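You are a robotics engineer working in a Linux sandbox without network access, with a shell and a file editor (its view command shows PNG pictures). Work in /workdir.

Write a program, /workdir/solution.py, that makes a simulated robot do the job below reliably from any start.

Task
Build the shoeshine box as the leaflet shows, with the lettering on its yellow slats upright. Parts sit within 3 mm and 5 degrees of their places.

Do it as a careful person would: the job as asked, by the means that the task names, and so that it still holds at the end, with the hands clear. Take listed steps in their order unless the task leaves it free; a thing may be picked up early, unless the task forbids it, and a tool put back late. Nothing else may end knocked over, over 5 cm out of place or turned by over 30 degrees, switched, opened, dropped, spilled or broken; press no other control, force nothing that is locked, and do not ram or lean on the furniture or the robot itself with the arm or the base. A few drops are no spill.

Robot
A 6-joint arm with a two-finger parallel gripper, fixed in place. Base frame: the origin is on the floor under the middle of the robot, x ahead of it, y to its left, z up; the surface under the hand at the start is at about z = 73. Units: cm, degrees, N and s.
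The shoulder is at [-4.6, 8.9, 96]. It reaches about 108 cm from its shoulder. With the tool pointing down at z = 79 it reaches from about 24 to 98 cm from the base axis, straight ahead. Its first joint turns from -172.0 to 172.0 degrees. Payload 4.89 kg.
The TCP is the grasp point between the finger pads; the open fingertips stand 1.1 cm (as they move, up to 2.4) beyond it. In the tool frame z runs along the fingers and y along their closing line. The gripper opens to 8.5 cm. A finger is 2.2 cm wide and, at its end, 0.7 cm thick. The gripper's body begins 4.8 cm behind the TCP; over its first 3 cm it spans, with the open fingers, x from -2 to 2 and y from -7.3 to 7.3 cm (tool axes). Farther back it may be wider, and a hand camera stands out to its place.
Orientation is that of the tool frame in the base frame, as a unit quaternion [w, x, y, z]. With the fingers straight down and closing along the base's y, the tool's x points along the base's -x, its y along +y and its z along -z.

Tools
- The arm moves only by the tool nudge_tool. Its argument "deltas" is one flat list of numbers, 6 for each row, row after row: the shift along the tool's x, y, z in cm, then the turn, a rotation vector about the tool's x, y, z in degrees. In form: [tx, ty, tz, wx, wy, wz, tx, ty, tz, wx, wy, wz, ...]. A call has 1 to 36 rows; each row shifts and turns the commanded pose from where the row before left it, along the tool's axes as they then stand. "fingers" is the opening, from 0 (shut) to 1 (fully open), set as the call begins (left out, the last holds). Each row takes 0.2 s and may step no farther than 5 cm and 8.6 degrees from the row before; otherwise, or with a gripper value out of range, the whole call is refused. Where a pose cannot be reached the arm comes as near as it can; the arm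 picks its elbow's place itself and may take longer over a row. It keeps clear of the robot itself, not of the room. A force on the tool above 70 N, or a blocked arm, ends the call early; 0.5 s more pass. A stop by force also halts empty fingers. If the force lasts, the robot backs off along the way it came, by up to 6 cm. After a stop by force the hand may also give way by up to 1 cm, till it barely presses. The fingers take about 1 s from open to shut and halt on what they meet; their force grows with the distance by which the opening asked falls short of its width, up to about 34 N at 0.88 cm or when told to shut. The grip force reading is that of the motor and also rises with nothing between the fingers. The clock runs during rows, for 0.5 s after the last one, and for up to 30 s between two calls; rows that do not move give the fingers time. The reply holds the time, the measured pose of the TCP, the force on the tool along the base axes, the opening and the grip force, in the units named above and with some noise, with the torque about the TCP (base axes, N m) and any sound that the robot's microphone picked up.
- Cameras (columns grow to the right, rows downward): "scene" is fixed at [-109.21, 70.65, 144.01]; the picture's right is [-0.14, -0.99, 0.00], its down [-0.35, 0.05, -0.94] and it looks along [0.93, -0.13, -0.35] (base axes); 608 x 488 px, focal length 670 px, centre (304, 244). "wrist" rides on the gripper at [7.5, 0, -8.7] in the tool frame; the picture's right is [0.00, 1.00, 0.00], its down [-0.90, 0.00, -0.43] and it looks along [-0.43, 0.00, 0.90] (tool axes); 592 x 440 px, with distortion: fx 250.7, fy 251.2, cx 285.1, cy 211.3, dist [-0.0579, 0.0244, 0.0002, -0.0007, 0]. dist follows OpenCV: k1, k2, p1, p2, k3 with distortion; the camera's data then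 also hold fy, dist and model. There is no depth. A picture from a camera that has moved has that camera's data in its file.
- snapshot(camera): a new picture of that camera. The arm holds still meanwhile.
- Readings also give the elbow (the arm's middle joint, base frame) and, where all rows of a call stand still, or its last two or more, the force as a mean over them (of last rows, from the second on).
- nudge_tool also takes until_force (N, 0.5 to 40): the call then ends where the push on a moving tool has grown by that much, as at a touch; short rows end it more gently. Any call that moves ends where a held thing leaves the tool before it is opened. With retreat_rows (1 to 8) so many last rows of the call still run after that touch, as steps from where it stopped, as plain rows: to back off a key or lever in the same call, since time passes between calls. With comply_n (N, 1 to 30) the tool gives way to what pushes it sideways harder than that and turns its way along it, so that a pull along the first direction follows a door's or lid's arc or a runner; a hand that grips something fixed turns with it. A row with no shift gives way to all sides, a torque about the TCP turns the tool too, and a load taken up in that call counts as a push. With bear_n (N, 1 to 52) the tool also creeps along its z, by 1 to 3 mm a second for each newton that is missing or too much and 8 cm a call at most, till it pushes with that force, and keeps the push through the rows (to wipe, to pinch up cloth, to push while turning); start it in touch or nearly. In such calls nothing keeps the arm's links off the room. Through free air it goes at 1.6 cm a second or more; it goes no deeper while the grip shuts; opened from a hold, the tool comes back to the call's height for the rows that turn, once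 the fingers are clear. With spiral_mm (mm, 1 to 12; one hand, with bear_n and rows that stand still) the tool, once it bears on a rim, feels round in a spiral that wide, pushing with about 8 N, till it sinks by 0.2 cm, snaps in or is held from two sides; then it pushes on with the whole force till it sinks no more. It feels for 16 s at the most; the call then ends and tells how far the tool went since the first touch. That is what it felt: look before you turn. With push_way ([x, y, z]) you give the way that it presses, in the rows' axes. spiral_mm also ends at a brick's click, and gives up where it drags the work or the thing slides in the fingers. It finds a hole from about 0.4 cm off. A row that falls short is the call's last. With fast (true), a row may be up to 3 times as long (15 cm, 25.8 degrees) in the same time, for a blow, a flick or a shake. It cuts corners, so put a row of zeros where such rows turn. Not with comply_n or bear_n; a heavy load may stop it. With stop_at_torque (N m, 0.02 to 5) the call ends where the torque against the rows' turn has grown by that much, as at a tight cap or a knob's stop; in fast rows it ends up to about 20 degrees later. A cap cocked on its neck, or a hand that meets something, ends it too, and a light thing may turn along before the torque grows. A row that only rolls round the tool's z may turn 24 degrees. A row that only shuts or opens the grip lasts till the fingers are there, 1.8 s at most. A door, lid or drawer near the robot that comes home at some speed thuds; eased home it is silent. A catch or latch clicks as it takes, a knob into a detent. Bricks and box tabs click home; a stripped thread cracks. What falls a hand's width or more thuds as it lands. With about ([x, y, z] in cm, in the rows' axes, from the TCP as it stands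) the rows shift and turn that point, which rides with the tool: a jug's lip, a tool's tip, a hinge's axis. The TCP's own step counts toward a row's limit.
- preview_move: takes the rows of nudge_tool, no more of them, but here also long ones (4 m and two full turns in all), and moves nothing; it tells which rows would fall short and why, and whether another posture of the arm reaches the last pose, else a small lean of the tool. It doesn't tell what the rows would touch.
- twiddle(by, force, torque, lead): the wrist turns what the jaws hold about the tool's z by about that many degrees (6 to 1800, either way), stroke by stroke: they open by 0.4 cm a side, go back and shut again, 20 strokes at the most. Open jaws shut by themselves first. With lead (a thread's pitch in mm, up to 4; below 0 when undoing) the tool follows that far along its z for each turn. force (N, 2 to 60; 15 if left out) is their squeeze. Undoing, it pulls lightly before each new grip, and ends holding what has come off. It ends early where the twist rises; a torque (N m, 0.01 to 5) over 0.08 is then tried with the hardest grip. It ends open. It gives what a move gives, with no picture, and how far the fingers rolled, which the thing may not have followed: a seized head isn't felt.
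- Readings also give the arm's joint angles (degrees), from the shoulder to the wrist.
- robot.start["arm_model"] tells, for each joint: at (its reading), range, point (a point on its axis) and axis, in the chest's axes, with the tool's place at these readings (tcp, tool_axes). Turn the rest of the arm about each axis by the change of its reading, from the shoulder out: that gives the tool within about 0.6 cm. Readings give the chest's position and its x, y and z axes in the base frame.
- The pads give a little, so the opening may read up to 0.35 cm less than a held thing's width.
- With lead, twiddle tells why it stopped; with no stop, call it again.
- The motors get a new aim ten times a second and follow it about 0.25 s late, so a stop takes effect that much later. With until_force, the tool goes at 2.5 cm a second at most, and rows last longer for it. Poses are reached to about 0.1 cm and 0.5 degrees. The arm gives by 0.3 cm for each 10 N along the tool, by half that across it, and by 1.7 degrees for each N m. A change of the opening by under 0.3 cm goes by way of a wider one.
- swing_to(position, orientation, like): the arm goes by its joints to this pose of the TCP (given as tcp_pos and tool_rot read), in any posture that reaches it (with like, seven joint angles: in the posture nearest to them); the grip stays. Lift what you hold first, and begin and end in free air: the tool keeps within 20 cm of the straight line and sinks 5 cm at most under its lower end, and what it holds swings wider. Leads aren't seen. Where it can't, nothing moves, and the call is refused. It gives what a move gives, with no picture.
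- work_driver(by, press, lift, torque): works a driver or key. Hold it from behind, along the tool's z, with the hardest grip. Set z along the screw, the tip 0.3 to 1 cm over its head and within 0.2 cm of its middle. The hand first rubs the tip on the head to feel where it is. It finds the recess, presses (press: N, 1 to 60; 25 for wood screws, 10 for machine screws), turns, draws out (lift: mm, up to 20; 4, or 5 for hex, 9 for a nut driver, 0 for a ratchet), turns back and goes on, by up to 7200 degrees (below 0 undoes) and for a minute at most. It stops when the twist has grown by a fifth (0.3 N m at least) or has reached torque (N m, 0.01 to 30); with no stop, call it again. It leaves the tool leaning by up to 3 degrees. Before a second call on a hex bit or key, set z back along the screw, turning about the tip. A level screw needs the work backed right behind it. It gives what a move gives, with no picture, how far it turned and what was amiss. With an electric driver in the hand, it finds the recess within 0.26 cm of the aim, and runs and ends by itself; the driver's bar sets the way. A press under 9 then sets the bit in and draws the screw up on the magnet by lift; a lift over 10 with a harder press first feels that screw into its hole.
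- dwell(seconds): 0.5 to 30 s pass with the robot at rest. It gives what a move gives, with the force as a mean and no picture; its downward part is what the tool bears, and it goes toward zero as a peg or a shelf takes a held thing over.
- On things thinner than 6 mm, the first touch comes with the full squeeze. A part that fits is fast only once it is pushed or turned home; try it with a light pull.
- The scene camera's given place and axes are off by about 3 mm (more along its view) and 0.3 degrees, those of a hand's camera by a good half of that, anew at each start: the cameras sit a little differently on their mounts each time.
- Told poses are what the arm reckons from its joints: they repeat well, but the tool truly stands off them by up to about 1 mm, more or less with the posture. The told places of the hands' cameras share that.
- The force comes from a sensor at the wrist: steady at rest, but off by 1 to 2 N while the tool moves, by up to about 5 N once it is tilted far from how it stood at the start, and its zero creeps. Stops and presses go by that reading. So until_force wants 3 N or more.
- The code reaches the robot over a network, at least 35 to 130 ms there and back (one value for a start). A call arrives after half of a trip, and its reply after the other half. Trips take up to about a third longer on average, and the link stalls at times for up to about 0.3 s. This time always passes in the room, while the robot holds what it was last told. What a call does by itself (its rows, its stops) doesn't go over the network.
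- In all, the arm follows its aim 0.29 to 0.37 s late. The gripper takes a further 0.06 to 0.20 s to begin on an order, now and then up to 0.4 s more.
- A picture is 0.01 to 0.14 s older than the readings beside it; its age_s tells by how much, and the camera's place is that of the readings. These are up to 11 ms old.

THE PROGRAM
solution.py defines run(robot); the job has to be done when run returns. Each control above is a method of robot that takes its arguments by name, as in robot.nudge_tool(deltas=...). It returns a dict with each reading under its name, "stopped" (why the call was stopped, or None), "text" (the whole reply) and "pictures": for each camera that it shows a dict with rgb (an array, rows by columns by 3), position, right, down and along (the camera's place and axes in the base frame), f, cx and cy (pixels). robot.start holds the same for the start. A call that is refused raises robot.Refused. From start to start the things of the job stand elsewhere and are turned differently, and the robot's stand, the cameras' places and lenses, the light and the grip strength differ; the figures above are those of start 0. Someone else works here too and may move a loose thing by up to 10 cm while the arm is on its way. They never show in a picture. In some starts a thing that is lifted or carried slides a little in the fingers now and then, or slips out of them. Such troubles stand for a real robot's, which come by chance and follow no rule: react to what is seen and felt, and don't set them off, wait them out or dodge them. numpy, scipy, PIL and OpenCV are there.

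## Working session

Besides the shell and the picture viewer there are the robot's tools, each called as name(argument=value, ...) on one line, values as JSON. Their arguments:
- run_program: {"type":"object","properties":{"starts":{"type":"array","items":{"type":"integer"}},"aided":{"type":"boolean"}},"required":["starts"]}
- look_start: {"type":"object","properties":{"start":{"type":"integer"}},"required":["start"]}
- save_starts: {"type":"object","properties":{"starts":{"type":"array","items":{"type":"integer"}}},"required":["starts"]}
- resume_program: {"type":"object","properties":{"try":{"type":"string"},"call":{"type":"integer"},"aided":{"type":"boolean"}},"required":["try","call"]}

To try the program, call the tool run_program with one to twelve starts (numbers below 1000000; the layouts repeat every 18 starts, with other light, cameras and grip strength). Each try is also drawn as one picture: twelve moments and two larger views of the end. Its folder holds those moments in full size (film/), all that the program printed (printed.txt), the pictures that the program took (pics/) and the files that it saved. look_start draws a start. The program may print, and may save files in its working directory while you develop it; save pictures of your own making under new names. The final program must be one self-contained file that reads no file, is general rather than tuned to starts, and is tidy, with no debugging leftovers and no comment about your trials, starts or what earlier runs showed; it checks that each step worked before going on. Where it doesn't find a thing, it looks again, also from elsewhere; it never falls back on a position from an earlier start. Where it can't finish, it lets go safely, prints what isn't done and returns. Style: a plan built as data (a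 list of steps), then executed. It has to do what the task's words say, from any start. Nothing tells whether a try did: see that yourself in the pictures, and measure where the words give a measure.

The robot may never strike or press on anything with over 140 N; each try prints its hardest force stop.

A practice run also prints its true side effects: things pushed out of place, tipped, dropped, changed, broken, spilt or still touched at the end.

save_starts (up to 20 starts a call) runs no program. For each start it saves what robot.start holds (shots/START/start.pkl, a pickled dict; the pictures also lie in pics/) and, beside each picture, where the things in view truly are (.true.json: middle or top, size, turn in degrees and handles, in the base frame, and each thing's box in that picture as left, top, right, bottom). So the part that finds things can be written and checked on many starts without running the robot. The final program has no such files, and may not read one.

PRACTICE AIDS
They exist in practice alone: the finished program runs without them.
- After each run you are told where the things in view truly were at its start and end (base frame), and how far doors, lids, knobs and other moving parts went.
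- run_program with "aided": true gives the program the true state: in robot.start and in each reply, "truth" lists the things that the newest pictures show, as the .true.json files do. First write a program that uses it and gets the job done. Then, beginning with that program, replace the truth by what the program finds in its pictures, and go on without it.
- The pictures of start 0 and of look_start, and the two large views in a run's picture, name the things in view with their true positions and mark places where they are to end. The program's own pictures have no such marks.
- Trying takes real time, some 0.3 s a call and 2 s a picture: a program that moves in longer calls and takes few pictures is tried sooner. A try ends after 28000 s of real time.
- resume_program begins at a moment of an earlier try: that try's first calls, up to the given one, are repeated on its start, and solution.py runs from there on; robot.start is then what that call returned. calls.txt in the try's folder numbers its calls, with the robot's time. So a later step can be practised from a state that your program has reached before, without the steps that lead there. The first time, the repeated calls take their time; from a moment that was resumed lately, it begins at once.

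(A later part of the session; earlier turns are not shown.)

```bash
cd /workdir && cat src/c_vision.py
```

```text
# ---------------------------------------------------------------- pictures

# For each colour: the range of its hue (degrees), and the saturations at which it begins, is full, fades and ends.
COLOURS = {BLUE: (-125, -85, (0.10, 0.22, 8, 9)), RED: (15, 36, (0.22, 0.42, 8, 9)),
           YELLOW: (62, 78, (0.28, 0.48, 8, 9)), BROWN: (44, 54, (0.12, 0.28, 8, 9)),
           TAN: (52, 65, (0.09, 0.26, 0.7, 1.0)), PAPER: (46, 68, (0.02, 0.15, 0.28, 0.42)),
           DARK: (-180, 180, (-2, -1, 0.12, 0.24))}
EDGE = DARK  # where the colours are stacked for a search, edges take the place of grey


class Thing:
    """A part and its pose, as far as that is known."""

    def __init__(self, shape, T=None):
        self.shape, self.T, self.lost = shape, T, T is None
        self.moves = self.doubts = self.misses = 0

    @property
    def middle(self):
        return apply(self.T, self.shape.middle)

    @property
    def corners(self):
        return apply(self.T, self.shape.corners)

    def distance(self, points):
        return self.shape.distance(apply(inv(self.T), points))

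    def motion(self, step):
        """The move that shifts it and turns it about its middle, from six numbers."""
        return pose(self.middle + step[:3], matrix(step[3:])) @ pose(-self.middle)


class Camera:
    """What is learned about a camera: how it sits on its mount, how sure that is, and its colour cast."""

    def __init__(self, weight):
        self.mount, self.belief, self.balance = np.eye(4), (np.eye(4), weight), np.ones(3)


class View:
    """A picture freed from lens distortion, with its camera and the parts' colours in it."""
    MARGIN = 10

    def __init__(self, picture, device, tool, width, body=((), ())):
        self.device, self.tool, self.width = device, tool, width
        axes = np.transpose([picture["right"], picture["down"], picture["along"]])
        self.told = pose(picture["position"], Rotation.from_matrix(axes).as_matrix())
        f, cx, cy = picture["f"], picture["cx"] - 0.5, picture["cy"] - 0.5
        self.f, self.centre = f, np.array([cx, cy]) + self.MARGIN
        lens = np.array([[f, 0, cx], [0, picture.get("fy", f), cy], [0, 0, 1]])
        self.lens = np.array([[f, 0, self.centre[0]], [0, f, self.centre[1]], [0, 0, 1]])
        rgb = np.asarray(picture["rgb"], np.uint8)
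        self.size = np.array(rgb.shape[1::-1]) + 2 * self.MARGIN
        maps = cv2.initUndistortRectifyMap(lens, np.array(picture.get("dist", [0.0] * 5), float), None, self.lens,
                                           tuple(self.size), cv2.CV_32FC1)
        self.image = cv2.remap(rgb, *maps, cv2.INTER_CUBIC, borderMode=cv2.BORDER_REPLICATE).astype(np.float32)
        self.clear = cv2.remap(np.ones(rgb.shape[:2], np.uint8), *maps, cv2.INTER_NEAREST)
        self.clear &= 1 - cv2.dilate(self.robot_outline(body), np.ones((7, 7), np.uint8))
        self.clear = cv2.erode(self.clear, np.ones((5, 5), np.uint8), borderValue=0)
        self.paint()

    def paint(self):
        """Works out how well each pixel fits each colour, from 0 to 255."""
        red, green, blue = cv2.split(cv2.GaussianBlur(self.image * np.float32(self.device.balance), (0, 0), 0.6))
        level = (red + green + blue) / 3 + 8
        a, b = (red - green) / level, ((red + green) / 2 - blue) / level
        hue, saturation = np.degrees(np.arctan2(b, a)), np.hypot(a, b)
        slack = 3.0 + 150.0 / (1 + level * saturation) ** 1.3
        self.layers = [np.uint8(255 * np.exp(-0.5 * ((hue - np.clip(hue, low, high)) / slack) ** 2)
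                                * np.interp(saturation, steps, (0, 1, 1, 0)))
                       for low, high, steps in COLOURS.values()]

    def edges(self):
        """How near each pixel is to a clear edge, from 0 to 255."""
        smooth = np.log(cv2.GaussianBlur(self.image, (0, 0), 0.8).clip(0) + 15)
        slope = np.hypot(cv2.Sobel(smooth, -1, 1, 0), cv2.Sobel(smooth, -1, 0, 1)).max(2)
        clarity = np.uint8(np.interp(slope, (0.15, 0.6), (0, 255)))
        return cv2.blur(cv2.dilate(clarity, np.ones((2, 2))), (2, 2), anchor=(0, 0))

    @property
    def camera(self):
        return self.told @ self.device.mount

    def project(self, points):
        local = apply(inv(self.camera), points)
        return local[..., :2] / np.maximum(local[..., 2:], 0.5) * self.f + self.centre, local

    def rays(self, pixels):
        flat = (np.asarray(pixels, float) - self.centre) / self.f
        return np.c_[flat, np.ones(len(flat))] @ self.camera[:3, :3].T

    def at(self, layer, pixels):
        """A layer's values at the nearest pixels."""
        pixels = np.clip(np.rint(pixels), 0, self.size - 1).astype(int)
        return layer[pixels[..., 1], pixels[..., 0]]

    def tint(self, colours, pixels):
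        """How well each pixel (or row of pixels) fits the colour named for it, from 0 to 1."""
        result = np.zeros(pixels.shape[:-1])
        for colour in np.unique(colours):
            chosen = pixels[colours == colour]
            result[colours == colour] = sample(self.layers[colour], chosen.reshape(len(chosen), -1, 2)).reshape(
                chosen.shape[:-1]) / 255
        return result

    def shows(self, points):
        pixels, local = self.project(points)
        return (local[:, 2] > 2) & (self.at(self.clear, pixels) > 0)

    def outline(self, solids, T):
        mask = np.zeros(self.size[::-1], np.uint8)
        for corners in solids:
            pixels, local = self.project(apply(T, corners))
            if local[:, 2].min() > 0.5:
                cv2.fillConvexPoly(mask, cv2.convexHull(np.rint(pixels * 4).astype(np.int32)), 1, shift=2)
        return mask

    def clear_of(self, things):
        """The pixels that show the room, but none of the things."""
        clear = self.clear.copy()
        for thing in things:
            clear &= 1 - cv2.dilate(self.outline(thing.shape.solids, thing.T), np.ones((5, 5)))
        return clear

    def robot_outline(self, body):
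        """The fingers; for a camera that stands apart from them, the whole hand and the balls that fill the arm."""
        solids = hand_shape(self.width).solids
        if np.linalg.norm(self.told[:3, 3] - self.tool[:3, 3]) < 15:
            return self.outline(solids[:11], self.tool)
        mask = self.outline(solids, self.tool)
        for middle, radius in zip(*body):
            pixel, local = self.project(middle)
            cv2.circle(mask, np.rint(pixel).astype(int).tolist(), int(self.f * radius / max(local[2], 10)), 1, -1)
        return mask


def sample(layer, pixels):
    pixels = pixels.astype(np.float32)
    return cv2.remap(layer, pixels[..., 0], pixels[..., 1], cv2.INTER_LINEAR, borderMode=cv2.BORDER_REPLICATE)


def hidden(view, points, things):
    """Which of the points lie behind one of the things."""
    eye = view.camera[:3, 3]
    rays = points - eye
    rays *= 1 - 0.06 / np.linalg.norm(rays, axis=1, keepdims=True)
    result = np.zeros(len(points), bool)
    for thing in things:
        result |= thing.shape.hit(apply(inv(thing.T), eye), rays @ thing.T[:3, :3]) < 1
    return result


def visible_edges(view, thing, others):
    """The edge samples that a view shows, and for each whether it lies on an outline or on a crease."""
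    shape, T = thing.shape, thing.T
    facing = np.einsum("ijk,ik->ij", shape.edge_normals, unit(apply(inv(T), view.camera[:3, 3]) - shape.edge))
    points = apply(T, shape.edge + 0.02 * shape.edge_normals.sum(1))
    keep = np.flatnonzero((facing.max(1) > 0) & view.shows(points))
    if len(keep):
        keep = keep[~hidden(view, points[keep], [thing] + others)]
    return keep, facing[keep].min(1) <= 0


def visible_skin(view, thing, others, most=250):
    """The face samples that a view shows."""
    shape, T = thing.shape, thing.T
    skin, normal = shape.skin[:most], shape.skin_normal[:most]
    facing = (normal * unit(apply(inv(T), view.camera[:3, 3]) - skin)).sum(1)
    points = apply(T, skin + 0.02 * normal)
    keep = np.flatnonzero((facing > 0.15) & view.shows(points))
    return keep[~hidden(view, points[keep], [thing] + others)] if len(keep) else keep


# ---------------------------------------------------------------- fitting shapes to pictures

def match_edges(view, thing, seen, reach, pivot=0.0):
    """Looks across each visible edge for a step in the picture, up to reach pixels off.

    Gives how the edge's place depends on the thing's pose and on the camera's mount, the offsets and their weights.
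    """
    shape, T = thing.shape, thing.T
    keep, rim = seen
    points = apply(T, shape.edge[keep])
    pixels, local = view.project(points)
    along = view.project(points + 0.1 * shape.edge_way[keep] @ T[:3, :3].T)[0] - pixels
    length = np.linalg.norm(along, axis=1) * local[:, 2] / (0.1 * view.f)
    along = unit(along)
    across = along[:, ::-1] * [1, -1]
    outward = view.project(points + 0.1 * shape.edge_normals[keep].sum(1) @ T[:3, :3].T)[0] - pixels
    across *= np.where((across * outward).sum(1) < 0, -1, 1)[:, None]

    steps = np.arange(-np.ceil(reach) - 1.5, np.ceil(reach) + 1.6, 0.5)
    line = pixels[:, None] + steps[:, None] * across[:, None]
    profile = sum(sample(view.image, line + k * along[:, None]) for k in (-1, 0, 1)) / 3
    change = profile[:, 2:] - profile[:, :-2]
    grey = change.mean(2, keepdims=True)
    slope = np.sqrt(grey[..., 0] ** 2 + 3 * ((change - grey) ** 2).sum(2))
    slope *= (90 / (30 + profile.mean((1, 2))))[:, None] ** 0.7
    before, strength, after, steps = slope[:, 1:-3], slope[:, 2:-2], slope[:, 3:-1], steps[3:-3]
    tint = view.tint(shape.edge_colour[keep], line)
    inside, outside = np.maximum(tint[:, :-6], tint[:, 2:-4]), tint[:, 6:]
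    fitting = np.where(rim[:, None], inside * (1 - 0.6 * outside), 0.4 * np.maximum(inside, outside)) + 0.03
    worth = np.clip((strength - 3) / 15, 0, 1) * fitting * ((strength >= before) & (strength > after))
    best = np.arange(len(keep)), (worth * np.minimum(strength, 60) ** 0.3
                                  * np.exp(-0.5 * (steps / (0.7 * reach)) ** 2)).argmax(1)
    a, b, c = before[best], strength[best], after[best]
    offset = steps[best[1]] + 0.5 * np.clip(0.5 * (a - c) / (a - 2 * b + c - 1e-6), -0.5, 0.5)

    by_camera = np.c_[across, -(across * local[:, :2]).sum(1) / local[:, 2]] * view.f / local[:, 2:]
    by_world = by_camera @ view.camera[:3, :3].T
    rates = np.c_[by_world, np.cross(points - pivot, by_world), -by_camera, -np.cross(local, by_camera)]
    return rates, offset, worth[best] * np.minimum(1, 1.5 * length)


def certainty(shifts, turns, R=np.eye(3), lever=(0, 0, 0)):
    """The weight of a belief about a pose, from its doubt in cm and in degrees, along the axes R at a lever's end."""
    doubt = np.r_[np.broadcast_to(shifts, 3), np.radians(np.broadcast_to(turns, 3))]
    rates = np.block([[R.T, R.T @ np.cross(np.eye(3), lever).T], [np.zeros((3, 3)), R.T]])
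    return rates.T @ np.diag(doubt ** -2.0) @ rates


def fit(things, views, others, reaches, beliefs=None, cameras=(), rigid=False):
    """Moves the things, and the mounts of the named cameras, till the edges lie on those in the views.

    A belief is a pose and its certainty. Rigid things move as one with the first of them.
    """
    members = list(things[:1] if rigid else things) + list(cameras)
    beliefs = (beliefs or {}) | {camera: camera.belief for camera in cameras}
    seen, places = {}, {}
    for reach in reaches:
        prior = np.kron(np.eye(len(members)), certainty(1.5, 12.0))
        pull = np.zeros(len(prior))
        for member, (T, weight) in beliefs.items():
            if member in cameras:
                off = np.r_[(inv(member.mount) @ T)[:3, 3], rotvec(inv(member.mount) @ T)]
            else:
                off = np.r_[apply(T, member.shape.middle) - member.middle, rotvec(T @ inv(member.T))]
            own = slice(6 * members.index(member), 6 * members.index(member) + 6)
            prior[own, own] += weight
            pull[own] = weight @ off
        rows = []
        for thing in things:
            if thing not in places or np.abs(thing.corners - places[thing]).max() > 0.25:
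                around = [other for other in dict.fromkeys([*others, *things]) if other is not thing]
                seen[thing], places[thing] = [visible_edges(view, thing, around) for view in views], thing.corners
            leader = things[0] if rigid else thing
            for view, (keep, rim) in zip(views, seen[thing]):
                chosen = rim | (reach < 2.6)
                if chosen.sum() > 2:
                    rates, offset, weight = match_edges(view, thing, (keep[chosen], rim[chosen]), reach, leader.middle)
                    columns = np.concatenate([np.arange(6) + 6 * members.index(member)
                                              for member in (leader, view.device) if member in members])
                    rows.append((columns, rates[:, :len(columns)], offset, weight / max(1.0, weight.sum() / 60)))
        step = np.zeros(len(pull))
        for scale in (0.8, 0.5, 0.35, 0.3):
            normal, push = prior.copy(), pull.copy()
            for columns, rates, offset, weight in rows:
                weight = 3.0 / reach * weight / (1 + ((offset - rates @ step[columns]) / (scale * reach)) ** 2) ** 2
                normal[np.ix_(columns, columns)] += rates.T @ (rates * weight[:, None])
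                push[columns] += rates.T @ (weight * offset)
            step = np.linalg.solve(normal, push)
        for member, change in zip(members, step.reshape(-1, 6)):
            if member in cameras:
                member.mount = member.mount @ pose(change[:3], matrix(change[3:]))
            else:
                move = member.motion(change)
                for thing in things if rigid else [member]:
                    thing.T = move @ thing.T


def agreement(thing, views, others):
    """How well the views bear a pose out, from 0 to 1, and on how many outline samples that rests."""
    others = [other for other in others if other is not thing]
    edges, faces = [np.zeros(0)], [np.zeros(0)]
    for view in views:
        keep, rim = visible_edges(view, thing, others)
        if rim.sum() > 2:
            _, offset, weight = match_edges(view, thing, (keep[rim], rim[rim]), 1.5)
            edges.append(np.minimum(1, 3 * weight) * np.exp(-0.5 * (offset / 0.9) ** 2))
            keep = visible_skin(view, thing, others)
            if len(keep):
                faces.append(view.tint(thing.shape.skin_colour[keep],
                                       view.project(apply(thing.T, thing.shape.skin[keep]))[0]))
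    edges, faces = np.concatenate(edges), np.concatenate(faces)
    return edges.sum() / (len(edges) + 5) * min(1.0, (faces.sum() + 1) / (len(faces) + 2) / 0.6), len(edges)


# ---------------------------------------------------------------- finding shapes

class Cloud:
    """How much each spot above the table has each colour, taken over several views."""

    def __init__(self, views, low=LOW, high=HIGH, without=()):
        self.low = np.r_[low, TABLE - 1.0]
        self.count = ((np.r_[high, TABLE + 19.0] - self.low) / CELL).astype(int) + 1
        total = np.zeros((*self.count[::-1], 8), np.float32)
        for view in views:
            rows, columns = np.indices(view.size[::-1])
            steep = -unit(view.rays(np.c_[columns.ravel(), rows.ravel()]))[:, 2].reshape(rows.shape)
            weight = np.float32(view.clear_of(without) * np.clip(steep, 0, 1) ** 2)
            layers = np.dstack(view.layers[:EDGE] + [view.edges(), np.full_like(view.clear, 255)]) * weight[..., None]
            halves = [np.ascontiguousarray(half, np.uint8) for half in np.dsplit(layers, 2)]
            for k in range(self.count[2]):
                plane = np.c_[CELL * np.eye(4, 2), np.r_[self.low + k * CELL * Z, 1]]
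                warp = view.lens @ inv(view.camera)[:3] @ plane
                for i, half in enumerate(halves):
                    total[k, ..., 4 * i:4 * i + 4] += cv2.warpPerspective(
                        half, warp, tuple(self.count[:2]), flags=cv2.WARP_INVERSE_MAP | cv2.INTER_LINEAR)
        self.values = np.ascontiguousarray(np.moveaxis(total[..., :7] / (total[..., 7:] + 40), 3, 0))

    def spots(self, colour, height, least):
        """The places at a height that have a colour."""
        k = min(int(round((height - self.low[2]) / CELL)), self.count[2] - 1)
        j, i = np.nonzero(self.values[colour, k] > least)
        return self.low + CELL * np.c_[i, j, np.full(len(i), k)]

    def cells(self, points, colours):
        i, j, k = np.moveaxis(np.rint(points / CELL).astype(int), -1, 0)
        return ((colours * self.count[2] + k) * self.count[1] + j) * self.count[0] + i

    def smooth(self, points, colours):
        i, j, k = np.moveaxis((points - self.low) / CELL, -1, 0)
        stack = self.values.reshape(-1, *self.values.shape[2:])
        k = np.clip(k, 0, self.count[2] - 1) + colours * self.count[2]
        return ndimage.map_coordinates(stack, [k, j, i], order=1, prefilter=False)


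def template(shape, attitude):
    """Points of a shape and around it, with the colours that they should and should not have."""
    colour, R = shape.colours[0], attitude[:3, :3]
    rng = np.random.default_rng(0)
    upper = shape.edge_normals @ R[2]
    rim = rng.permutation(np.flatnonzero((upper.max(1) > 0.4) & (shape.edge_colour == colour)))[:60]
    side = shape.edge_normals[rim, upper[rim].argmin(1)]
    inside = shape.edge[rim] - 0.1 * side
    around = shape.edge[rim] + 0.08 * shape.radius ** 0.5 * 3 * side + 0.3 * R[2]
    skin = np.flatnonzero((shape.skin_normal @ R[2] > -0.5) & (shape.skin_colour == colour))[:50]
    rubber = np.flatnonzero((shape.skin_normal @ R[2] > 0.7) & (shape.skin_colour == DARK))[:30]
    around = around[shape.distance(around) > 0.3]
    groups = [(inside, colour, 0.4), (shape.skin[skin], colour, 0.4), (around, colour, -0.6),
              (shape.edge[rim], EDGE, 0.5), (around + 0.5 * R[2], EDGE, -0.3)]
    if len(rubber):
        core = shape.middle + 0.7 * (shape.skin[rubber] - shape.middle)
        groups = [(inside, colour, 1.0), (core, colour, -0.8), (around, colour, -0.5), (shape.edge[rim], EDGE, 0.5)]
    if shape is LEAFLET:
        sheet = shape.skin[(shape.skin[:, 2] < 8) & (shape.skin_normal[:, 1] < -0.5)][:80]
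        foot = block(np.linspace(-20, 20, 30), [0], [0])
        groups = [(foot, EDGE, 0.4), (sheet, PAPER, 0.9), (foot - 1.5 * Y, PAPER, -0.4), (foot - 1.5 * Y, EDGE, -0.3)]
        for x in both(21):
            side = np.linspace((x, 0, 0), (x, 7.4, 15.9), 16)
            groups += [(side, EDGE, 0.4), (side[:6] * (1.08, 1, 0), PAPER, -0.2)]
    return (np.vstack([g[0] for g in groups]), np.concatenate([np.full(len(g[0]), g[1]) for g in groups]),
            np.concatenate([np.full(len(g[0]), g[2] / len(g[0])) for g in groups]))


def search(cloud, shape, attitude, most):
    """The best places and turns for a shape that lies in a given way, with their scores."""
    points, colours, weights = template(shape, attitude)
    points = apply(attitude, points)
    sure = np.flatnonzero((weights > 0) & (colours == colours[0]))
    anchor = points[sure[np.linalg.norm(points[sure] - points[sure].mean(0), axis=1).argmin()]]
    spots = cloud.spots(colours[0], anchor[2], 0.25)
    if not len(spots):
        return []
    bases = cloud.cells(spots - cloud.low, 0)
    symmetric = any(abs((attitude @ flip @ inv(attitude))[2, 2] - 1) < 0.01 for flip in shape.flips[1:])
    yaws = np.arange(0, 180 if symmetric else 360, np.clip(35 / shape.radius, 2, 8))
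    values = cloud.values.ravel()
    scores = np.array([values.take(bases[:, None] + cloud.cells(apply(turn(Z, yaw), points - anchor), colours),
                                   mode="clip") @ np.float32(weights) for yaw in yaws])
    found = []
    for flat in np.argsort(-scores.ravel())[:6000]:
        i, j = divmod(flat, len(spots))
        T = pose([*spots[j, :2], anchor[2]]) @ turn(Z, yaws[i]) @ pose(-anchor) @ attitude
        if scores[i, j] < max(0.1, 0.4 * scores.max()) or len(found) == most:
            break
        middle = apply(T, shape.middle)
        if all(shape.distance([apply(inv(other), middle)])[0] > 0.8 for _, other in found):
            found.append((scores[i, j], T))
    return found


def polish(cloud, thing):
    """Lets a pose climb to where the cloud fits it best, tilting as well; gives the score."""
    points, colours, weights = template(thing.shape, thing.T)
    rng = np.random.default_rng(0)
    arms = np.maximum(np.ptp(thing.shape.corners, axis=0)[[1, 0, 0]], np.ptp(thing.shape.corners, axis=0)[[2, 2, 1]])
    spread = np.r_[0.4, 0.4, 0.4, 0.9 / arms]
    for shrink in 0.85 ** np.arange(12):
        steps = rng.normal(size=(50, 6)) * spread * shrink
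        turns = Rotation.from_rotvec(steps[:, 3:] @ thing.T[:3, :3].T)
        local = (points - thing.shape.middle) @ thing.T[:3, :3].T
        trials = np.einsum("nij,pj->npi", turns.as_matrix(), local) + (thing.middle + steps[:, :3])[:, None]
        scores = cloud.smooth(trials, colours) @ weights
        best = np.argsort(-scores)[:8]
        thing.T = thing.motion(np.r_[steps[best, :3].mean(0), turns[best].as_rotvec().mean(0)]) @ thing.T
    return scores[best].mean()
```

```bash
cd /workdir && cat src/d_scene.py src/e_arm.py
```

```text
# ---------------------------------------------------------------- the scene

def lying(height, axis=X, degrees=0):
    return shift(z=TABLE + height) @ turn(axis, degrees)


# How many there are of each shape, and the ways that it usually lies.
STOCK = {
    PANEL: (2, [lying(1.6)]),
    FLOOR: (1, [lying(0.8)]),
    DIVIDER: (3, [lying(0.5)]),
    TOP: (1, [lying(1.0), lying(2.1)]),
    NOTCHED: (2, [lying(2.0), lying(0.6, X, 90), lying(1.8, X, 50)]),
    SLAT: (2, [lying(2.0), lying(0.6, X, 90), lying(1.8, X, 50)]),
    SOLE: (1, [lying(1.0), lying(1.6), lying(1.15, X, 24), lying(1.15, X, -24)]),
    HEEL: (1, [lying(1.0), lying(1.6), lying(1.1, X, 26), lying(1.1, X, -26)]),
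}


def tumbled(shape, levels):
    """The many ways that a shape may lie after a fall, on things as high as the levels."""
    long = shape.half[0] > 10
    slopes = either(0, 12, 26, 42, 60) if long else either(0, 22, 45, 68, 90)
    rolls, ways = np.arange(0, 360, 30 if long else 22.5), []
    for T in (turn(Y, slope) @ turn(X, roll) for slope in slopes for roll in rolls):
        if all((T @ flip)[2] @ other[2] < (0.98 if long else 0.95) for other in ways for flip in shape.flips):
            ways.append(T)
    return [raised(T, TABLE + level - apply(T, shape.corners)[:, 2].min()) for T in ways for level in levels]


# Moves that leave a shape's outline nearly the same.
REVERSALS = {PANEL: turn(Z, 180), NOTCHED: turn(X, 180), SOLE: turn(Z, 180), HEEL: turn(Z, 180)}
ROCKING = [turn(axis, degrees) for axis in (X, Y) for degrees in both(10)]
SLIPS = {DIVIDER: [shift(y=y) for y in both(1.5)], SOLE: ROCKING, HEEL: ROCKING}


def overlap(thing, other):
    """How deep two things reach into each other, where they do."""
    if np.linalg.norm(thing.middle - other.middle) > thing.shape.radius + other.shape.radius:
        return 0.0
    return max(np.mean(b.distance(apply(a.T, a.shape.skin[:200])) < 0.15) for a, b in ((thing, other), (other, thing)))


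def lettering(thing, views, others):
    """Above zero if a slat's lettering stands upright in its frame, below if it is upside down."""
    ink = cv2.GaussianBlur(np.float32([[c == "#" for c in row] for row in LETTERING]), (0, 0), 1.0, sigmaY=0.3)
    ink -= ink.mean(1, keepdims=True)
    ink = ink - ink[::-1, ::-1]
    x, z = np.meshgrid(np.linspace(-6, 6, ink.shape[1]), np.linspace(1.05, -1.05, ink.shape[0]))
    total = 0.0
    for view in views:
        toward = unit(apply(inv(thing.T), view.camera[:3, 3]))[1]
        side = np.sign(toward)
        points = apply(thing.T, np.c_[-side * x.ravel(), np.full(x.size, 0.42 * side), z.ravel()])
        free = view.shows(points) & ~hidden(view, points, [other for other in others if other is not thing])
        if abs(toward) > 0.2 and free.mean() > 0.3:
            free = free.reshape(x.shape)
            shade = sample(view.image, view.project(points)[0].reshape(*x.shape, 2))[..., 0]
            shade = (shade - (shade * free).sum(1, keepdims=True) / (free.sum(1, keepdims=True) + 1e-6)) * free
            total -= (unit(shade.ravel()) @ unit(ink.ravel())) * abs(toward)
    return total


def settle(thing, views, others, reaches=(5, 3.5, 2.5, 1.5)):
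    """Fits a rough pose and those that look like it, and keeps the best; gives how well the views bear it out."""
    shape, quality = thing.shape, -1.0
    for twist in [np.eye(4)] + ([REVERSALS[shape]] if shape in REVERSALS else []) + SLIPS.get(shape, []):
        trial = Thing(shape, thing.T @ twist)
        fit([trial], views, others, reaches)
        value = agreement(trial, views, others)[0]
        if value + 0.025 * (trial.T - thing.T)[2, 2] > quality:
            quality, thing.T = value, trial.T
        if quality < 0.15:
            break
    if shape is SLAT and lettering(thing, views, others) < -0.15 * thing.T[2, 2]:
        thing.T = thing.T @ turn(X, 180)
    return quality


def check_way_round(thing, views, others):
    """Reverses a pose if the views clearly show the thing the other way round."""
    if thing.shape is SLAT and lettering(thing, views, others) < -0.2:
        thing.T = thing.T @ turn(X, 180)
    elif thing.shape in REVERSALS:
        twin = Thing(thing.shape, thing.T @ REVERSALS[thing.shape])
        others = [other for other in others if other is not thing]
        fit([twin], views, others, (6, 4, 2.5, 1.5), {twin: (twin.T, certainty(0.15, 1.2))})
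        if agreement(twin, views, others)[0] > agreement(thing, views, others)[0] + 0.08:
            thing.T = twin.T


def cameras_of(views):
    return list(dict.fromkeys(view.device for view in views))


def best_fit(thing, views, others, starts, weight, favour=0.03):
    """Fits from several poses and keeps the best, the first one in case of doubt; gives its agreement."""
    others, cameras, results = [other for other in others if other is not thing], cameras_of(views), []
    for T in starts:
        trial = Thing(thing.shape, T)
        for camera in cameras:
            camera.mount = camera.belief[0]
        fit([trial], views, others, (7, 4.5, 2.5, 1.5), {trial: (T, weight)}, cameras)
        values, counts = np.transpose([agreement(trial, [view], others) for view in views])
        counts = np.minimum(counts, 30)
        results.append((values @ counts / max(counts.sum(), 20), trial.T, [camera.mount for camera in cameras]))
    quality, thing.T, mounts = max(results, key=lambda entry: entry[0] + favour * (entry is results[0]))
    for camera, mount in zip(cameras, mounts):
        camera.mount = mount
    return quality


def best_views(views, point, most):
    """The views that show a point from nearest by."""
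    point = np.array([point])
    views = [view for view in views if view.shows(point + [[3, 0, 0], [-3, 0, 0], [0, 3, 0], [0, -3, 0]]).any()]
    return sorted(views, key=lambda view: np.linalg.norm(view.camera[:3, 3] - point))[:most]


def find(shape, count, attitudes, cloud, views, others, least=0.3):
    """Up to count things of a shape that the views show, besides the others."""
    rough = [(score, T) for attitude in attitudes for score, T in search(cloud, shape, attitude, count + 4)
             if all(overlap(Thing(shape, T), other) < 0.5 for other in others)]
    trials = []
    for score, T in sorted(rough, key=lambda entry: -entry[0])[:3 * count + 6 + len(attitudes) // 3]:
        thing = Thing(shape, T)
        trials += [(score, Thing(shape, T)), (polish(cloud, thing), thing)]
    found, tried = [], []
    for _, thing in sorted(trials, key=lambda entry: -entry[0]):
        sure = [other for quality, other in found if quality > 0.7]
        if len(sure) >= count or len(tried) == 30 + 6 * count:
            break
        if (any(overlap(thing, other) > 0.3 for other in sure + others)
                or sum(np.linalg.norm(thing.middle - middle) < 3 for middle in tried) > 15):
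            continue
        tried.append(thing.middle)
        witnesses = best_views(views, thing.middle, 7)
        quality = settle(thing, witnesses, others + sure) * min(1.0, (len(witnesses) + 1) / 4)
        quality *= min(1.0, agreement(thing, witnesses, others + sure)[1] / (0.3 * len(shape.edge)))
        if thing.corners[:, 2].min() > TABLE - 1.0:
            found.append((quality, thing))
    result = []
    for quality, thing in sorted(found, key=lambda entry: -entry[0]):
        if quality > least and len(result) < count and all(overlap(thing, other) < 0.3 for other in others + result):
            result.append(thing)
    return result


def find_leaflet(cloud, parts):
    """The leaflet, which faces the parts and stands clear of them. The edges of its sheet tell just where."""
    middles, side = np.array([part.middle for part in parts]), np.linspace((21, 0, 0.5), (21, 7.4, 15.9), 24)
    rim = np.vstack([side, side * (-1, 1, 1), block(np.linspace(-20, 20, 24), [0], [0])])
    beyond = rim + 1.5 * np.repeat([X, -X, -Y], 24, 0)
    poses = [T @ turn(Z, yaw) @ shift(x, y) for _, T in search(cloud, LEAFLET, lying(0.0), 12)
             if apply(inv(T), middles)[:, 1].mean() < -5
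             for yaw, x, y in block(either(0, 1), np.arange(-12, 12.1, 0.5), either(0, 0.4))]
    scores = [np.mean(cloud.smooth(apply(T, rim), EDGE) - cloud.smooth(apply(T, beyond), EDGE)) for T in poses]
    leaflets = (Thing(LEAFLET, poses[i]) for i in np.argsort(scores)[::-1] if scores[i] > 0.25)
    return next((leaflet for leaflet in leaflets if leaflet.distance(middles).min() > 0), Thing(LEAFLET))


def find_racks(views, things):
    """Spots at which something low and brown stands on the table, besides the things."""
    return Cloud(views, without=things).spots(BROWN, TABLE + 1.0, 0.42)


def white_balance(device, views):
    """Sets a camera's colour cast so that the table is grey."""
    grid = block(range(-10, 90, 2), range(-10, 100, 2), [TABLE])
    grid = grid[np.abs(np.hypot(grid[:, 0], grid[:, 1]) - 65) < 20]
    colours = np.vstack([view.at(cv2.blur(view.image, (5, 5)), view.project(grid[view.shows(grid)])[0])
                         for view in views])
    colours = colours[(colours.mean(1) > 25) & (colours.mean(1) < 200)]
    colours, grey = colours / colours.mean(1, keepdims=True), np.ones(3)
    for radius in (0.2, 0.12, 0.07, 0.05, 0.05):
        near = colours[np.linalg.norm(colours - grey, axis=1) < radius]
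        grey = np.median(near, 0) if len(near) > 20 else grey
    device.balance = 1 / grey
    for view in views:
        view.paint()


# ---------------------------------------------------------------- the arm

class Arm:
    """Moves the tool by rows and keeps the newest readings."""

    def __init__(self, robot):
        self.robot = robot
        model = robot.start["arm_model"]
        self.used = [i for i, axis in enumerate(model["axis"]) if np.any(axis)]
        chest = pose(robot.start["chest position"], np.transpose(robot.start["chest axes"]))
        self.axes = unit(np.array(model["axis"])[self.used] @ chest[:3, :3].T)
        self.pivots = apply(chest, np.array(model["point"])[self.used])
        self.zero = np.radians(model["at"])[self.used]
        self.limits = np.radians(model["range"])[self.used]
        tool = Rotation.from_matrix(np.transpose(model["tool_axes"])).as_matrix()
        self.home = chest @ pose(model["tcp"], tool)
        self.base = self.pivots[0, :2]
        wrist = self.pivots[4] + self.axes[4] * ((self.pivots[5] - self.pivots[4]) @ self.axes[4])
        self.wrist, self.side = apply(inv(self.home), wrist), (wrist - self.pivots[0]) @ self.axes[1]
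        self.balls = self.link_balls(wrist)
        self.read(robot.start)
        self.aim, self.stop = self.tool.copy(), ""

    def read(self, reply):
        w, x, y, z = reply["tool_rot"]
        self.reply = reply
        self.tool = pose(reply["tcp_pos"], Rotation.from_quat([x, y, z, w]).as_matrix())
        self.joints = np.radians(reply["joint angles"])[self.used]
        self.width = reply["gripper_width"]
        self.force = np.array(reply.get("mean force", reply["force"]), float)

    def link_balls(self, third):
        """Balls that fill the arm's links, as (link, middle, radius)."""
        _, shoulder, elbow, first, second, flange = self.pivots
        side = self.axes[1] * ((shoulder - elbow) @ self.axes[1])
        rods = [(1, shoulder, elbow + side, 6.0), (2, elbow, first, 4.8), (2, first, second, 4.6),
                (2, first - 3 * self.axes[3], first + 3 * self.axes[3], 6.3),
                (4, second - 3 * unit(third - second), third, 4.4), (4, third - 3 * unit(flange - third), flange, 4.2)]
        return [(link, np.linspace(a, b, int(np.linalg.norm(b - a) / 4) + 2), radius) for link, a, b, radius in rods]

    def chain(self, joints):
        """The pose that each link has moved by, from the shoulder out."""
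        links, T = [], np.eye(4)
        for axis, pivot, angle in zip(self.axes, self.pivots, joints - self.zero):
            R = matrix(axis * angle)
            T = T @ pose(pivot - R @ pivot, R)
            links.append(T)
        return links

    def solve(self, T):
        """The joint angles that put the tool at a pose in the arm's usual posture, or None."""
        swing, roll = self.swing(T) - self.swing(self.home), self.polar(T)[6] - self.polar(self.home)[6]
        joints = self.zero + np.radians([swing, 0, 0, 0, 0, swing - roll])
        for _ in range(14):
            links = np.array(self.chain(joints))
            reached = links[-1] @ self.home
            miss = np.r_[T[:3, 3] - reached[:3, 3], 30 * cv2.Rodrigues(T[:3, :3] @ reached[:3, :3].T)[0].ravel()]
            if np.abs(miss).max() < 0.05:
                joints[5] = np.radians(wrap(np.degrees(joints[5])))
                low, high = np.degrees([joints - self.limits[:, 0], self.limits[:, 1] - joints])
                return joints if (low > [3, 3, 10, 3, 190, 3]).all() and (high > [3, 3, 7, 3, 12, 3]).all() else None
            axes = np.einsum("nij,nj->ni", links[:, :3, :3], self.axes)
            pivots = np.einsum("nij,nj->ni", links[:, :3, :3], self.pivots) + links[:, :3, 3]
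            rates = np.c_[np.cross(axes, reached[:3, 3] - pivots), 30 * axes].T
            step = np.linalg.solve(rates.T @ rates + 0.5 * np.eye(6), rates.T @ miss)
            joints = joints + step / max(1.0, np.abs(step).max() / 0.5)
        return None

    def body(self, joints):
        """The middles and radii of the balls that fill the arm."""
        links = self.chain(joints)
        return (np.vstack([apply(links[link], middles) for link, middles, _ in self.balls]),
                np.concatenate([np.full(len(middles), radius) for _, middles, radius in self.balls]))

    def swing(self, T):
        """The first joint's angle for a tool pose."""
        offset = apply(T, self.wrist)[:2] - self.base
        return heading(offset) - np.degrees(np.arcsin(min(1.0, self.side / np.linalg.norm(offset))))

    def polar(self, T):
        """Bearing, radius, height, lean and roll of a tool pose; the roll stays off the wrist's stop."""
        offset = T[:2, 3] - self.base
        lean, yaw = lean_and_yaw(T @ DOWN)
        swing = self.swing(T)
        return np.r_[heading(offset), np.linalg.norm(offset), T[2, 3], lean, wrap(yaw - swing) + swing]

    def from_polar(self, state):
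        bearing, radius, height = np.radians(state[0]), state[1], state[2]
        xy = self.base + radius * np.array([np.cos(bearing), np.sin(bearing)])
        return hand_pose([*xy, height], state[6], state[3:6])

    def arc(self, A, B):
        """Poses from A to B that go round the robot's base."""
        a, b = self.polar(A), self.polar(B)
        length = np.hypot(np.radians(b[0] - a[0]) * max(a[1], b[1]), np.linalg.norm((b - a)[1:3]))
        angle = np.hypot(b[6] - a[6], np.degrees(np.linalg.norm((b - a)[3:6])))
        n = int(max(length / 3.5, angle / 7.0)) + 1
        return [self.from_polar(a + (b - a) * k / n) for k in range(1, n + 1)]

    @staticmethod
    def line(A, B, step=3.0):
        distance, angle = gap(A, B)
        n = int(max(distance / step, angle / (2.0 * step))) + 1
        way, spin = B[:3, 3] - A[:3, 3], rotvec(inv(A) @ B)
        return [pose(A[:3, 3] + way * k / n, A[:3, :3] @ matrix(spin * k / n)) for k in range(1, n + 1)]

    def follow(self, path, **options):
        """Runs through the poses; tells whether the last one was reached without a stop."""
        self.stop = ""
        for first in range(0, len(path), 36):
            poses = [self.aim] + path[first:first + 36]
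            steps = [inv(here) @ there for here, there in zip(poses, poses[1:])]
            rows = [float(value) for step in steps for value in (*step[:3, 3], *np.degrees(rotvec(step)))]
            try:
                self.read(self.robot.nudge_tool(deltas=rows, **options))
            except self.robot.Refused as refusal:
                raise Trouble(f"a move was refused: {refusal}") from refusal
            self.aim, self.stop = poses[-1], self.reply["stopped"] or "leant on" * ("leant on" in self.reply["text"])
            distance, angle = gap(self.tool, self.aim)
            if "row's line" in self.stop:
                poses = [T for here, there in zip(poses, poses[1:]) for T in self.line(here, there, 0.04)]
                self.aim = min(poses, key=lambda T: np.dot(gap(T, self.tool), (1.0, 0.02)))
                return False
            if self.stop or distance > 3.0 or angle > 8.0:
                self.aim = self.tool.copy()
                return False
        return True

    def rest(self, rows=3, **options):
        return self.follow([self.aim] * rows, **options)

    def trim(self):
        """In free air, takes out what a stop has left between the pose asked for and the pose reached."""
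        for _ in range(2):
            goal, (distance, angle) = self.aim, gap(self.tool, self.aim)
            if distance < 0.17 and angle < 0.55:
                break
            self.aim = pose(self.tool[:3, 3], (self.tool if angle >= 0.55 else goal)[:3, :3])
            self.follow(self.line(self.aim, goal) + [goal])
```

```bash
cd /workdir && cat src/f_room.py
```

```text
# ---------------------------------------------------------------- grips

@dataclass
class Pinch:
    """A way to take a shape: the closing line, the way in, where the fingertips go, the width there,
    how far the pads then reach over the part, the variations that are allowed,
    and the hinge of a part that is to swing upright between the pads."""
    closing: np.ndarray
    way: np.ndarray
    tips: tuple
    width: float
    bite: float
    offsets: tuple = (0,)
    pitches: tuple = (0, 12, -12, 24, -24)
    depths: tuple = (0,)
    rolls: tuple = (0,)
    gaps: tuple = (1.0, 0.6, 0.35)
    hinge: tuple = None


@dataclass(eq=False)
class Grip:
    """The hand's pose in a part's frame, and the part's pose in the tool frame once it is lifted."""
    hand: np.ndarray
    hold: np.ndarray
    width: float
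    opening: float
    bite: float
    cost: float
    swings: bool


def tread_pinches(width, height, widest, between_pegs, offsets):
    tilting = dict(pitches=either(0, 12, 24, 36, 48), depths=(0, 0.15, 0.3, 0.45), rolls=either(0, 8, 18, 30))
    return ([Pinch(Y, -Z, (widest, 0, 0.2), width, height - 0.2, offsets, **tilting),
             Pinch(Y, Z, (widest, 0, height + 0.1), width, height + 0.1, offsets, **tilting)]
            + [Pinch(Y, s * X, (widest + 0.4 * s, 0, height / 2), width, 3.0, pitches=either(0, 15, 30, 45))
               for s in both(1)]
            + [Pinch(Z, s * Y, (between_pegs, 0, height / 2 + 0.15), height + 0.3, 2.4, depths=(0, 0.7, 1.3),
                     rolls=either(0, 15, 30)) for s in both(1)])


WIDE = 2.0  # a part that is pinched over more than this does not line up with the pads by itself
SLAT_PINCHES = ([Pinch(Y, s * Z, (0, 0, 0.5 * s), 0.8, 2.25, (2, -2, 3.2, 1, 4.5, -4.5, 6.5, -6.5, 8.8, -8.8),
                       depths=(0, 0.55, 1.0, 1.5), rolls=either(0, 15)) for s in both(1)]
                + [Pinch(Z, s * Y, (0, 0.25 * s, 0), 3.5, 0.65, either(1.5, 4, 6.5, 8.3, 9.3, 10.1), either(0, 12),
                         (0, 0.15), either(0, 8, 18, 30), (0.6, 0.35)) for s in both(1)])
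PINCHES = {
    PANEL: [Pinch(X, -Z, (0, 0, 11.3), 1.2, 3.5, pitches=either(0, 12, 24, 36), depths=(0, 0.8))]
    + [Pinch(Y, s * X, (0.5 * s, 0, 14.78), 3.0, 1.1, pitches=either(0, 12, 24), depths=(0, 0.15), rolls=either(0, 8),
             hinge=(-0.05 * s, 0, 14.15)) for s in both(1)],
    SLAT: SLAT_PINCHES,
    NOTCHED: SLAT_PINCHES,
    DIVIDER: [Pinch(X, -Z, (0, 0, 5.8), 0.6, 2.4, either(0, 1.5, 2.5, 3.3, 5.5), either(0, 12, 24, 36, 55), (0, 0.7),
                    either(0, 15, 30)),
              Pinch(X, Z, (0, 0, 2.4), 0.6, 2.4, either(0, 3.3), either(0, 24, 45), (0, 0.7), either(0, 15, 30))]
    + [Pinch(X, s * Y, (0, -3.2 * s, 4.1), 0.6, 2.2, either(0, 2.8), either(0, 24, 45), (0, 0.7), either(0, 15, 30))
       for s in both(1)]
    + [Pinch(Z, s * X, (0.6 * s, y, 7.025), 2.35, 0.9, pitches=either(0, 15, 30), depths=(0, 0.25, 0.42),
             rolls=either(0, 8, 18)) for s in both(1) for y in both(6.8)],
    TOP: [Pinch(Y, -Z, (0, 0, -1.1), 5.6, 1.8, either(0, 2.2, 4.5, 7, 9.5), depths=(0, 0.6, 1.0),
                rolls=either(0, 8, 18, 30))]
    + [Pinch(Z, s * Y, (0, -0.3 * s, 0), 1.4, 2.5, either(0, 4.5, 9), depths=(0, 1.0), rolls=either(0, 15, 30))
       for s in both(1)],
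    SOLE: tread_pinches(5.7, 1.0, -0.35, -0.65, (0,)),
    HEEL: tread_pinches(5.0, 1.6, 0.0, 0.9, either(0, 1))
    + [Pinch(X, s * Z, (0, 0, 0.9 + 0.7 * s), 7.4, 1.4, pitches=either(0, 12, 24, 36, 48), gaps=(0.55,))
       for s in both(1)],
}


@functools.cache
def all_grips(shape):
    """The grips that a shape's pinches allow. An offset is counted away from the hand camera."""
    grips = []
    for pinch in PINCHES[shape]:
        for side, (i, offset), pitch, (j, depth), roll, (k, room) in itertools.product(
                both(1), enumerate(pinch.offsets), pinch.pitches, enumerate(pinch.depths), pinch.rolls,
                enumerate(pinch.gaps)):
            axes = np.transpose([np.cross(side * pinch.closing, pinch.way), side * pinch.closing, pinch.way])
            wide, corner = pinch.width > WIDE, 1.1 * np.sin(np.radians(pitch))
            tips = pose(pinch.tips, axes) @ shift(offset + corner * (wide and not pinch.hinge), 0, -depth - abs(corner))
            back, skew = turn(Y, pitch) @ shift(z=-fingertip(pinch.width)), abs(np.sin(np.radians(roll)))
            stays_askew = wide and abs(roll) > 10
            hand = tips @ turn(X, roll) @ shift(z=wide * pinch.width / 2 * skew) @ back
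            cost = 0.3 * i + abs(pitch) / 10 + 0.8 * j + k + 2 * stays_askew + abs(roll) / (8 if wide else 2)
            lifted = hand if stays_askew else tips @ back
            if pinch.hinge:
                swing = pose(pinch.hinge) @ turn(np.cross(Z, pinch.way), 90) @ inv(pose(pinch.hinge))
                lifted = swing @ tips @ shift(z=-fingertip(pinch.width))
            opening = min(8.5, pinch.width + 2 * room + 2 * pinch.bite * skew)
            grips.append(Grip(hand, inv(lifted), pinch.width, opening, pinch.bite - depth, cost, bool(pinch.hinge)))
    return grips


@functools.cache
def tip_corners(width, opening):
    """The corners of the fingertips, shut on a width and at an opening, in the tool frame."""
    return np.vstack([block(both(1.1), either(w / 2, w / 2 + 0.65), [fingertip(w)]) for w in (width, opening)])


@functools.cache
def grip_table(shape):
    """For all grips of a shape, in its frame: the corners of the fingertips, the way in and the cost."""
    grips = all_grips(shape)
    return (np.array([apply(grip.hand, tip_corners(grip.width, grip.opening)) for grip in grips]),
            np.array([grip.hand[:3, 2] for grip in grips]), np.array([grip.cost for grip in grips]))


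def above_table(tool, grip):
    """A tool pose, raised as far as the fingertips need to stay off the table."""
    return raised(tool, max(0.0, TABLE + 0.1 - apply(tool, tip_corners(grip.width, grip.opening))[:, 2].min()))


# ---------------------------------------------------------------- the room

def separation(a, b, limit):
    """The least distance between two things, up to a limit; below zero where they meet."""
    if np.linalg.norm(a.middle - b.middle) > a.shape.radius + b.shape.radius + limit:
        return limit
    between = inv(b.T) @ a.T
    least = b.shape.nearest(apply(between, a.shape.probes), limit)
    if least < limit:
        least = min(least, a.shape.nearest(apply(inv(between), b.shape.probes), limit))
    return least


def cells(points):
    """Columns and rows of points in a map of the table."""
    return np.clip(np.rint((points[..., :2] - LOW) / CELL), 0, (HIGH - LOW) / CELL).astype(np.int32)


def covered(outlines, border=0.0):
    """A map of the table that marks the convex outlines."""
    grid = np.zeros(cells(HIGH)[::-1] + 1, np.uint8)
    for points in outlines:
        cv2.fillConvexPoly(grid, cv2.convexHull(cells(points)), 1)
    return ndimage.distance_transform_edt(1 - grid) * CELL <= border if grid.any() else grid > 0


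def look_up(grid, points):
    index = cells(points)
    return grid[index[..., 1], index[..., 0]]


class Room:
    """What is known of the table, and where the arm, the hand and its load can go on it."""

    def __init__(self, arm):
        self.arm, self.leaflet, self.built = arm, Thing(LEAFLET), {}
        self.parts = [Thing(shape) for shape, (count, _) in STOCK.items() for _ in range(count)]
        self.table = self.racks = covered([])
        self.indoors = ~self.table
        self.bumps, self.failed = [], []

    @property
    def things(self):
        return [thing for thing in self.parts + [self.leaflet] if not thing.lost]

    @property
    def floor(self):
        return next(part for part in self.parts if part.shape is FLOOR)

    @property
    def box(self):
        return [self.floor, *self.built.values()]

    @property
    def loose(self):
        box = self.box
        return [part for part in self.parts if part not in box and not part.lost]

    def imagined(self):
        """A copy in which things can be moved in thought."""
        room = copy.copy(self)
        room.parts = [copy.copy(part) for part in self.parts]
        room.built = {step: room.twin(self, part) for step, part in self.built.items()}
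        return room

    def twin(self, other, part):
        """This room's counterpart of a part of another."""
        return self.parts[other.parts.index(part)]

    def install(self, step, part):
        part.T, part.lost, self.built[step] = self.floor.T @ step.seat, False, part

    def map_table(self, rack_spots):
        """The table reaches at least as far as the things on it, racks stand under most parts,
        and there may be walls a little way beyond them."""
        self.table = covered([np.vstack([thing.corners for thing in self.things])], 2.0)
        front = block(self.arm.base[0] + np.array([0, 30]), self.arm.base[1] + np.array([0, 30]), [0])
        self.indoors = covered([np.vstack([front] + [thing.middle if thing.shape is LEAFLET else thing.corners
                                                     for thing in self.things])], 19.0)
        racked = [part.middle + 0.7 * (part.corners - part.middle) for part in self.loose
                  if part.shape not in (SLAT, NOTCHED) and tilt(part.T) < 18
                  and part.T[2, 3] > TABLE + 0.9 * (part.shape is TOP)]
        self.racks = covered([spot[None] for spot in rack_spots] + racked, 0.5)

    def clearance(self, without):
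        """A map of how far it is to the next thing, rack or edge of the table."""
        taken = covered([thing.corners for thing in self.things if thing not in without])
        return ndimage.distance_transform_edt(self.table & ~self.racks & ~taken) * CELL

    def hand_fits(self, tool, width, margin, without=()):
        hand = Thing(hand_shape(width), tool)
        return (hand.corners[:, 2].min() > TABLE + 0.07 and look_up(self.indoors, hand.corners).all()
                and all(separation(hand, thing, margin) >= margin for thing in self.things if thing not in without))

    def load_fits(self, shape, T, margin, without=()):
        load = Thing(shape, T)
        return (look_up(self.indoors, load.corners).all()
                and all(separation(load, thing, margin) >= margin for thing in self.things if thing not in without))

    def posture(self, tool, without=()):
        """Joint angles for a tool pose at which the arm's links are clear of everything, or None."""
        joints = self.arm.solve(tool)
        if joints is not None:
            middles, radii = self.arm.body(joints)
            if (middles[:, 2] - radii).min() > TABLE + 3 and all(
                    (thing.distance(middles) > radii + 1.0).all() for thing in self.things if thing not in without):
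                return joints

    def passable(self, path, width, margin, held=None, hold=None, without=(), height=-1.0):
        """Whether the hand, with a held thing at a pose in the tool frame, can run along a path."""
        last, without = None, [held, *without]
        for tool in path:
            lowest = apply(tool @ hold, held.shape.corners)[:, 2].min() if held else tool[2, 3] - 2
            if lowest < TABLE + height or not self.hand_fits(tool, width, margin, without):
                return False
            if held and not self.load_fits(held.shape, tool @ hold, 1.4 * margin, without):
                return False
            joints = self.posture(tool, without)
            if joints is None or (last is not None and np.abs(joints - last).max() > 1.0):
                return False
            last = joints
        return True

    def over(self, T, level):
        """The pose at a level above this one, drawn in toward the robot as far as its reach demands."""
        state = self.arm.polar(T)
        state[2] = max(level, state[2])
        for _ in range(20):
            if self.arm.solve(self.arm.from_polar(state)) is not None:
                break
            state[1] += 1.5 * np.sign(55 - state[1])
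        return self.arm.from_polar(state)

    def route(self, A, B, widths, held=None, hold=None):
        """A clear path up from A and round the robot's base, and its last part down to B; each has its opening."""
        arm, (first, last) = self.arm, widths
        distance, angle = gap(A, B)
        if distance < 12 and angle < 30 and all(
                self.passable([A] + arm.line(A, B, 1.5), width, 0.8, held, hold, height=2.5) for width in widths):
            return [], arm.line(A, B)
        movers = [Thing(hand_shape(first), A)] + ([Thing(held.shape, A @ hold)] if held else [])
        beside = [thing for thing in self.things if any(separation(mover, thing, 0.3) < 0.3 for mover in movers)]
        top = max(A[2, 3], B[2, 3])
        for inward, level in itertools.product((None, 55), top + np.arange(0, max(9, 121 - top), 3.0)):
            a, b = self.over(A, level), self.over(B, level)
            stops = [a, b]
            if inward:
                stops[1:1] = [arm.from_polar(np.r_[p[0], inward, p[2:]]) for p in map(arm.polar, stops)]
            across = [a] + [T for here, there in zip(stops, stops[1:]) for T in arm.arc(here, there)]
            up, down = arm.line(A, a), [b] + arm.line(b, B)
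            if (self.passable(across, first, 2.2, held, hold, height=5.0)
                    and self.passable(up, first, 0.1, held, hold, beside)
                    and self.passable(down, last, 0.1, held, hold)):
                return up + across, down
        raise Trouble("there is no clear way")
```

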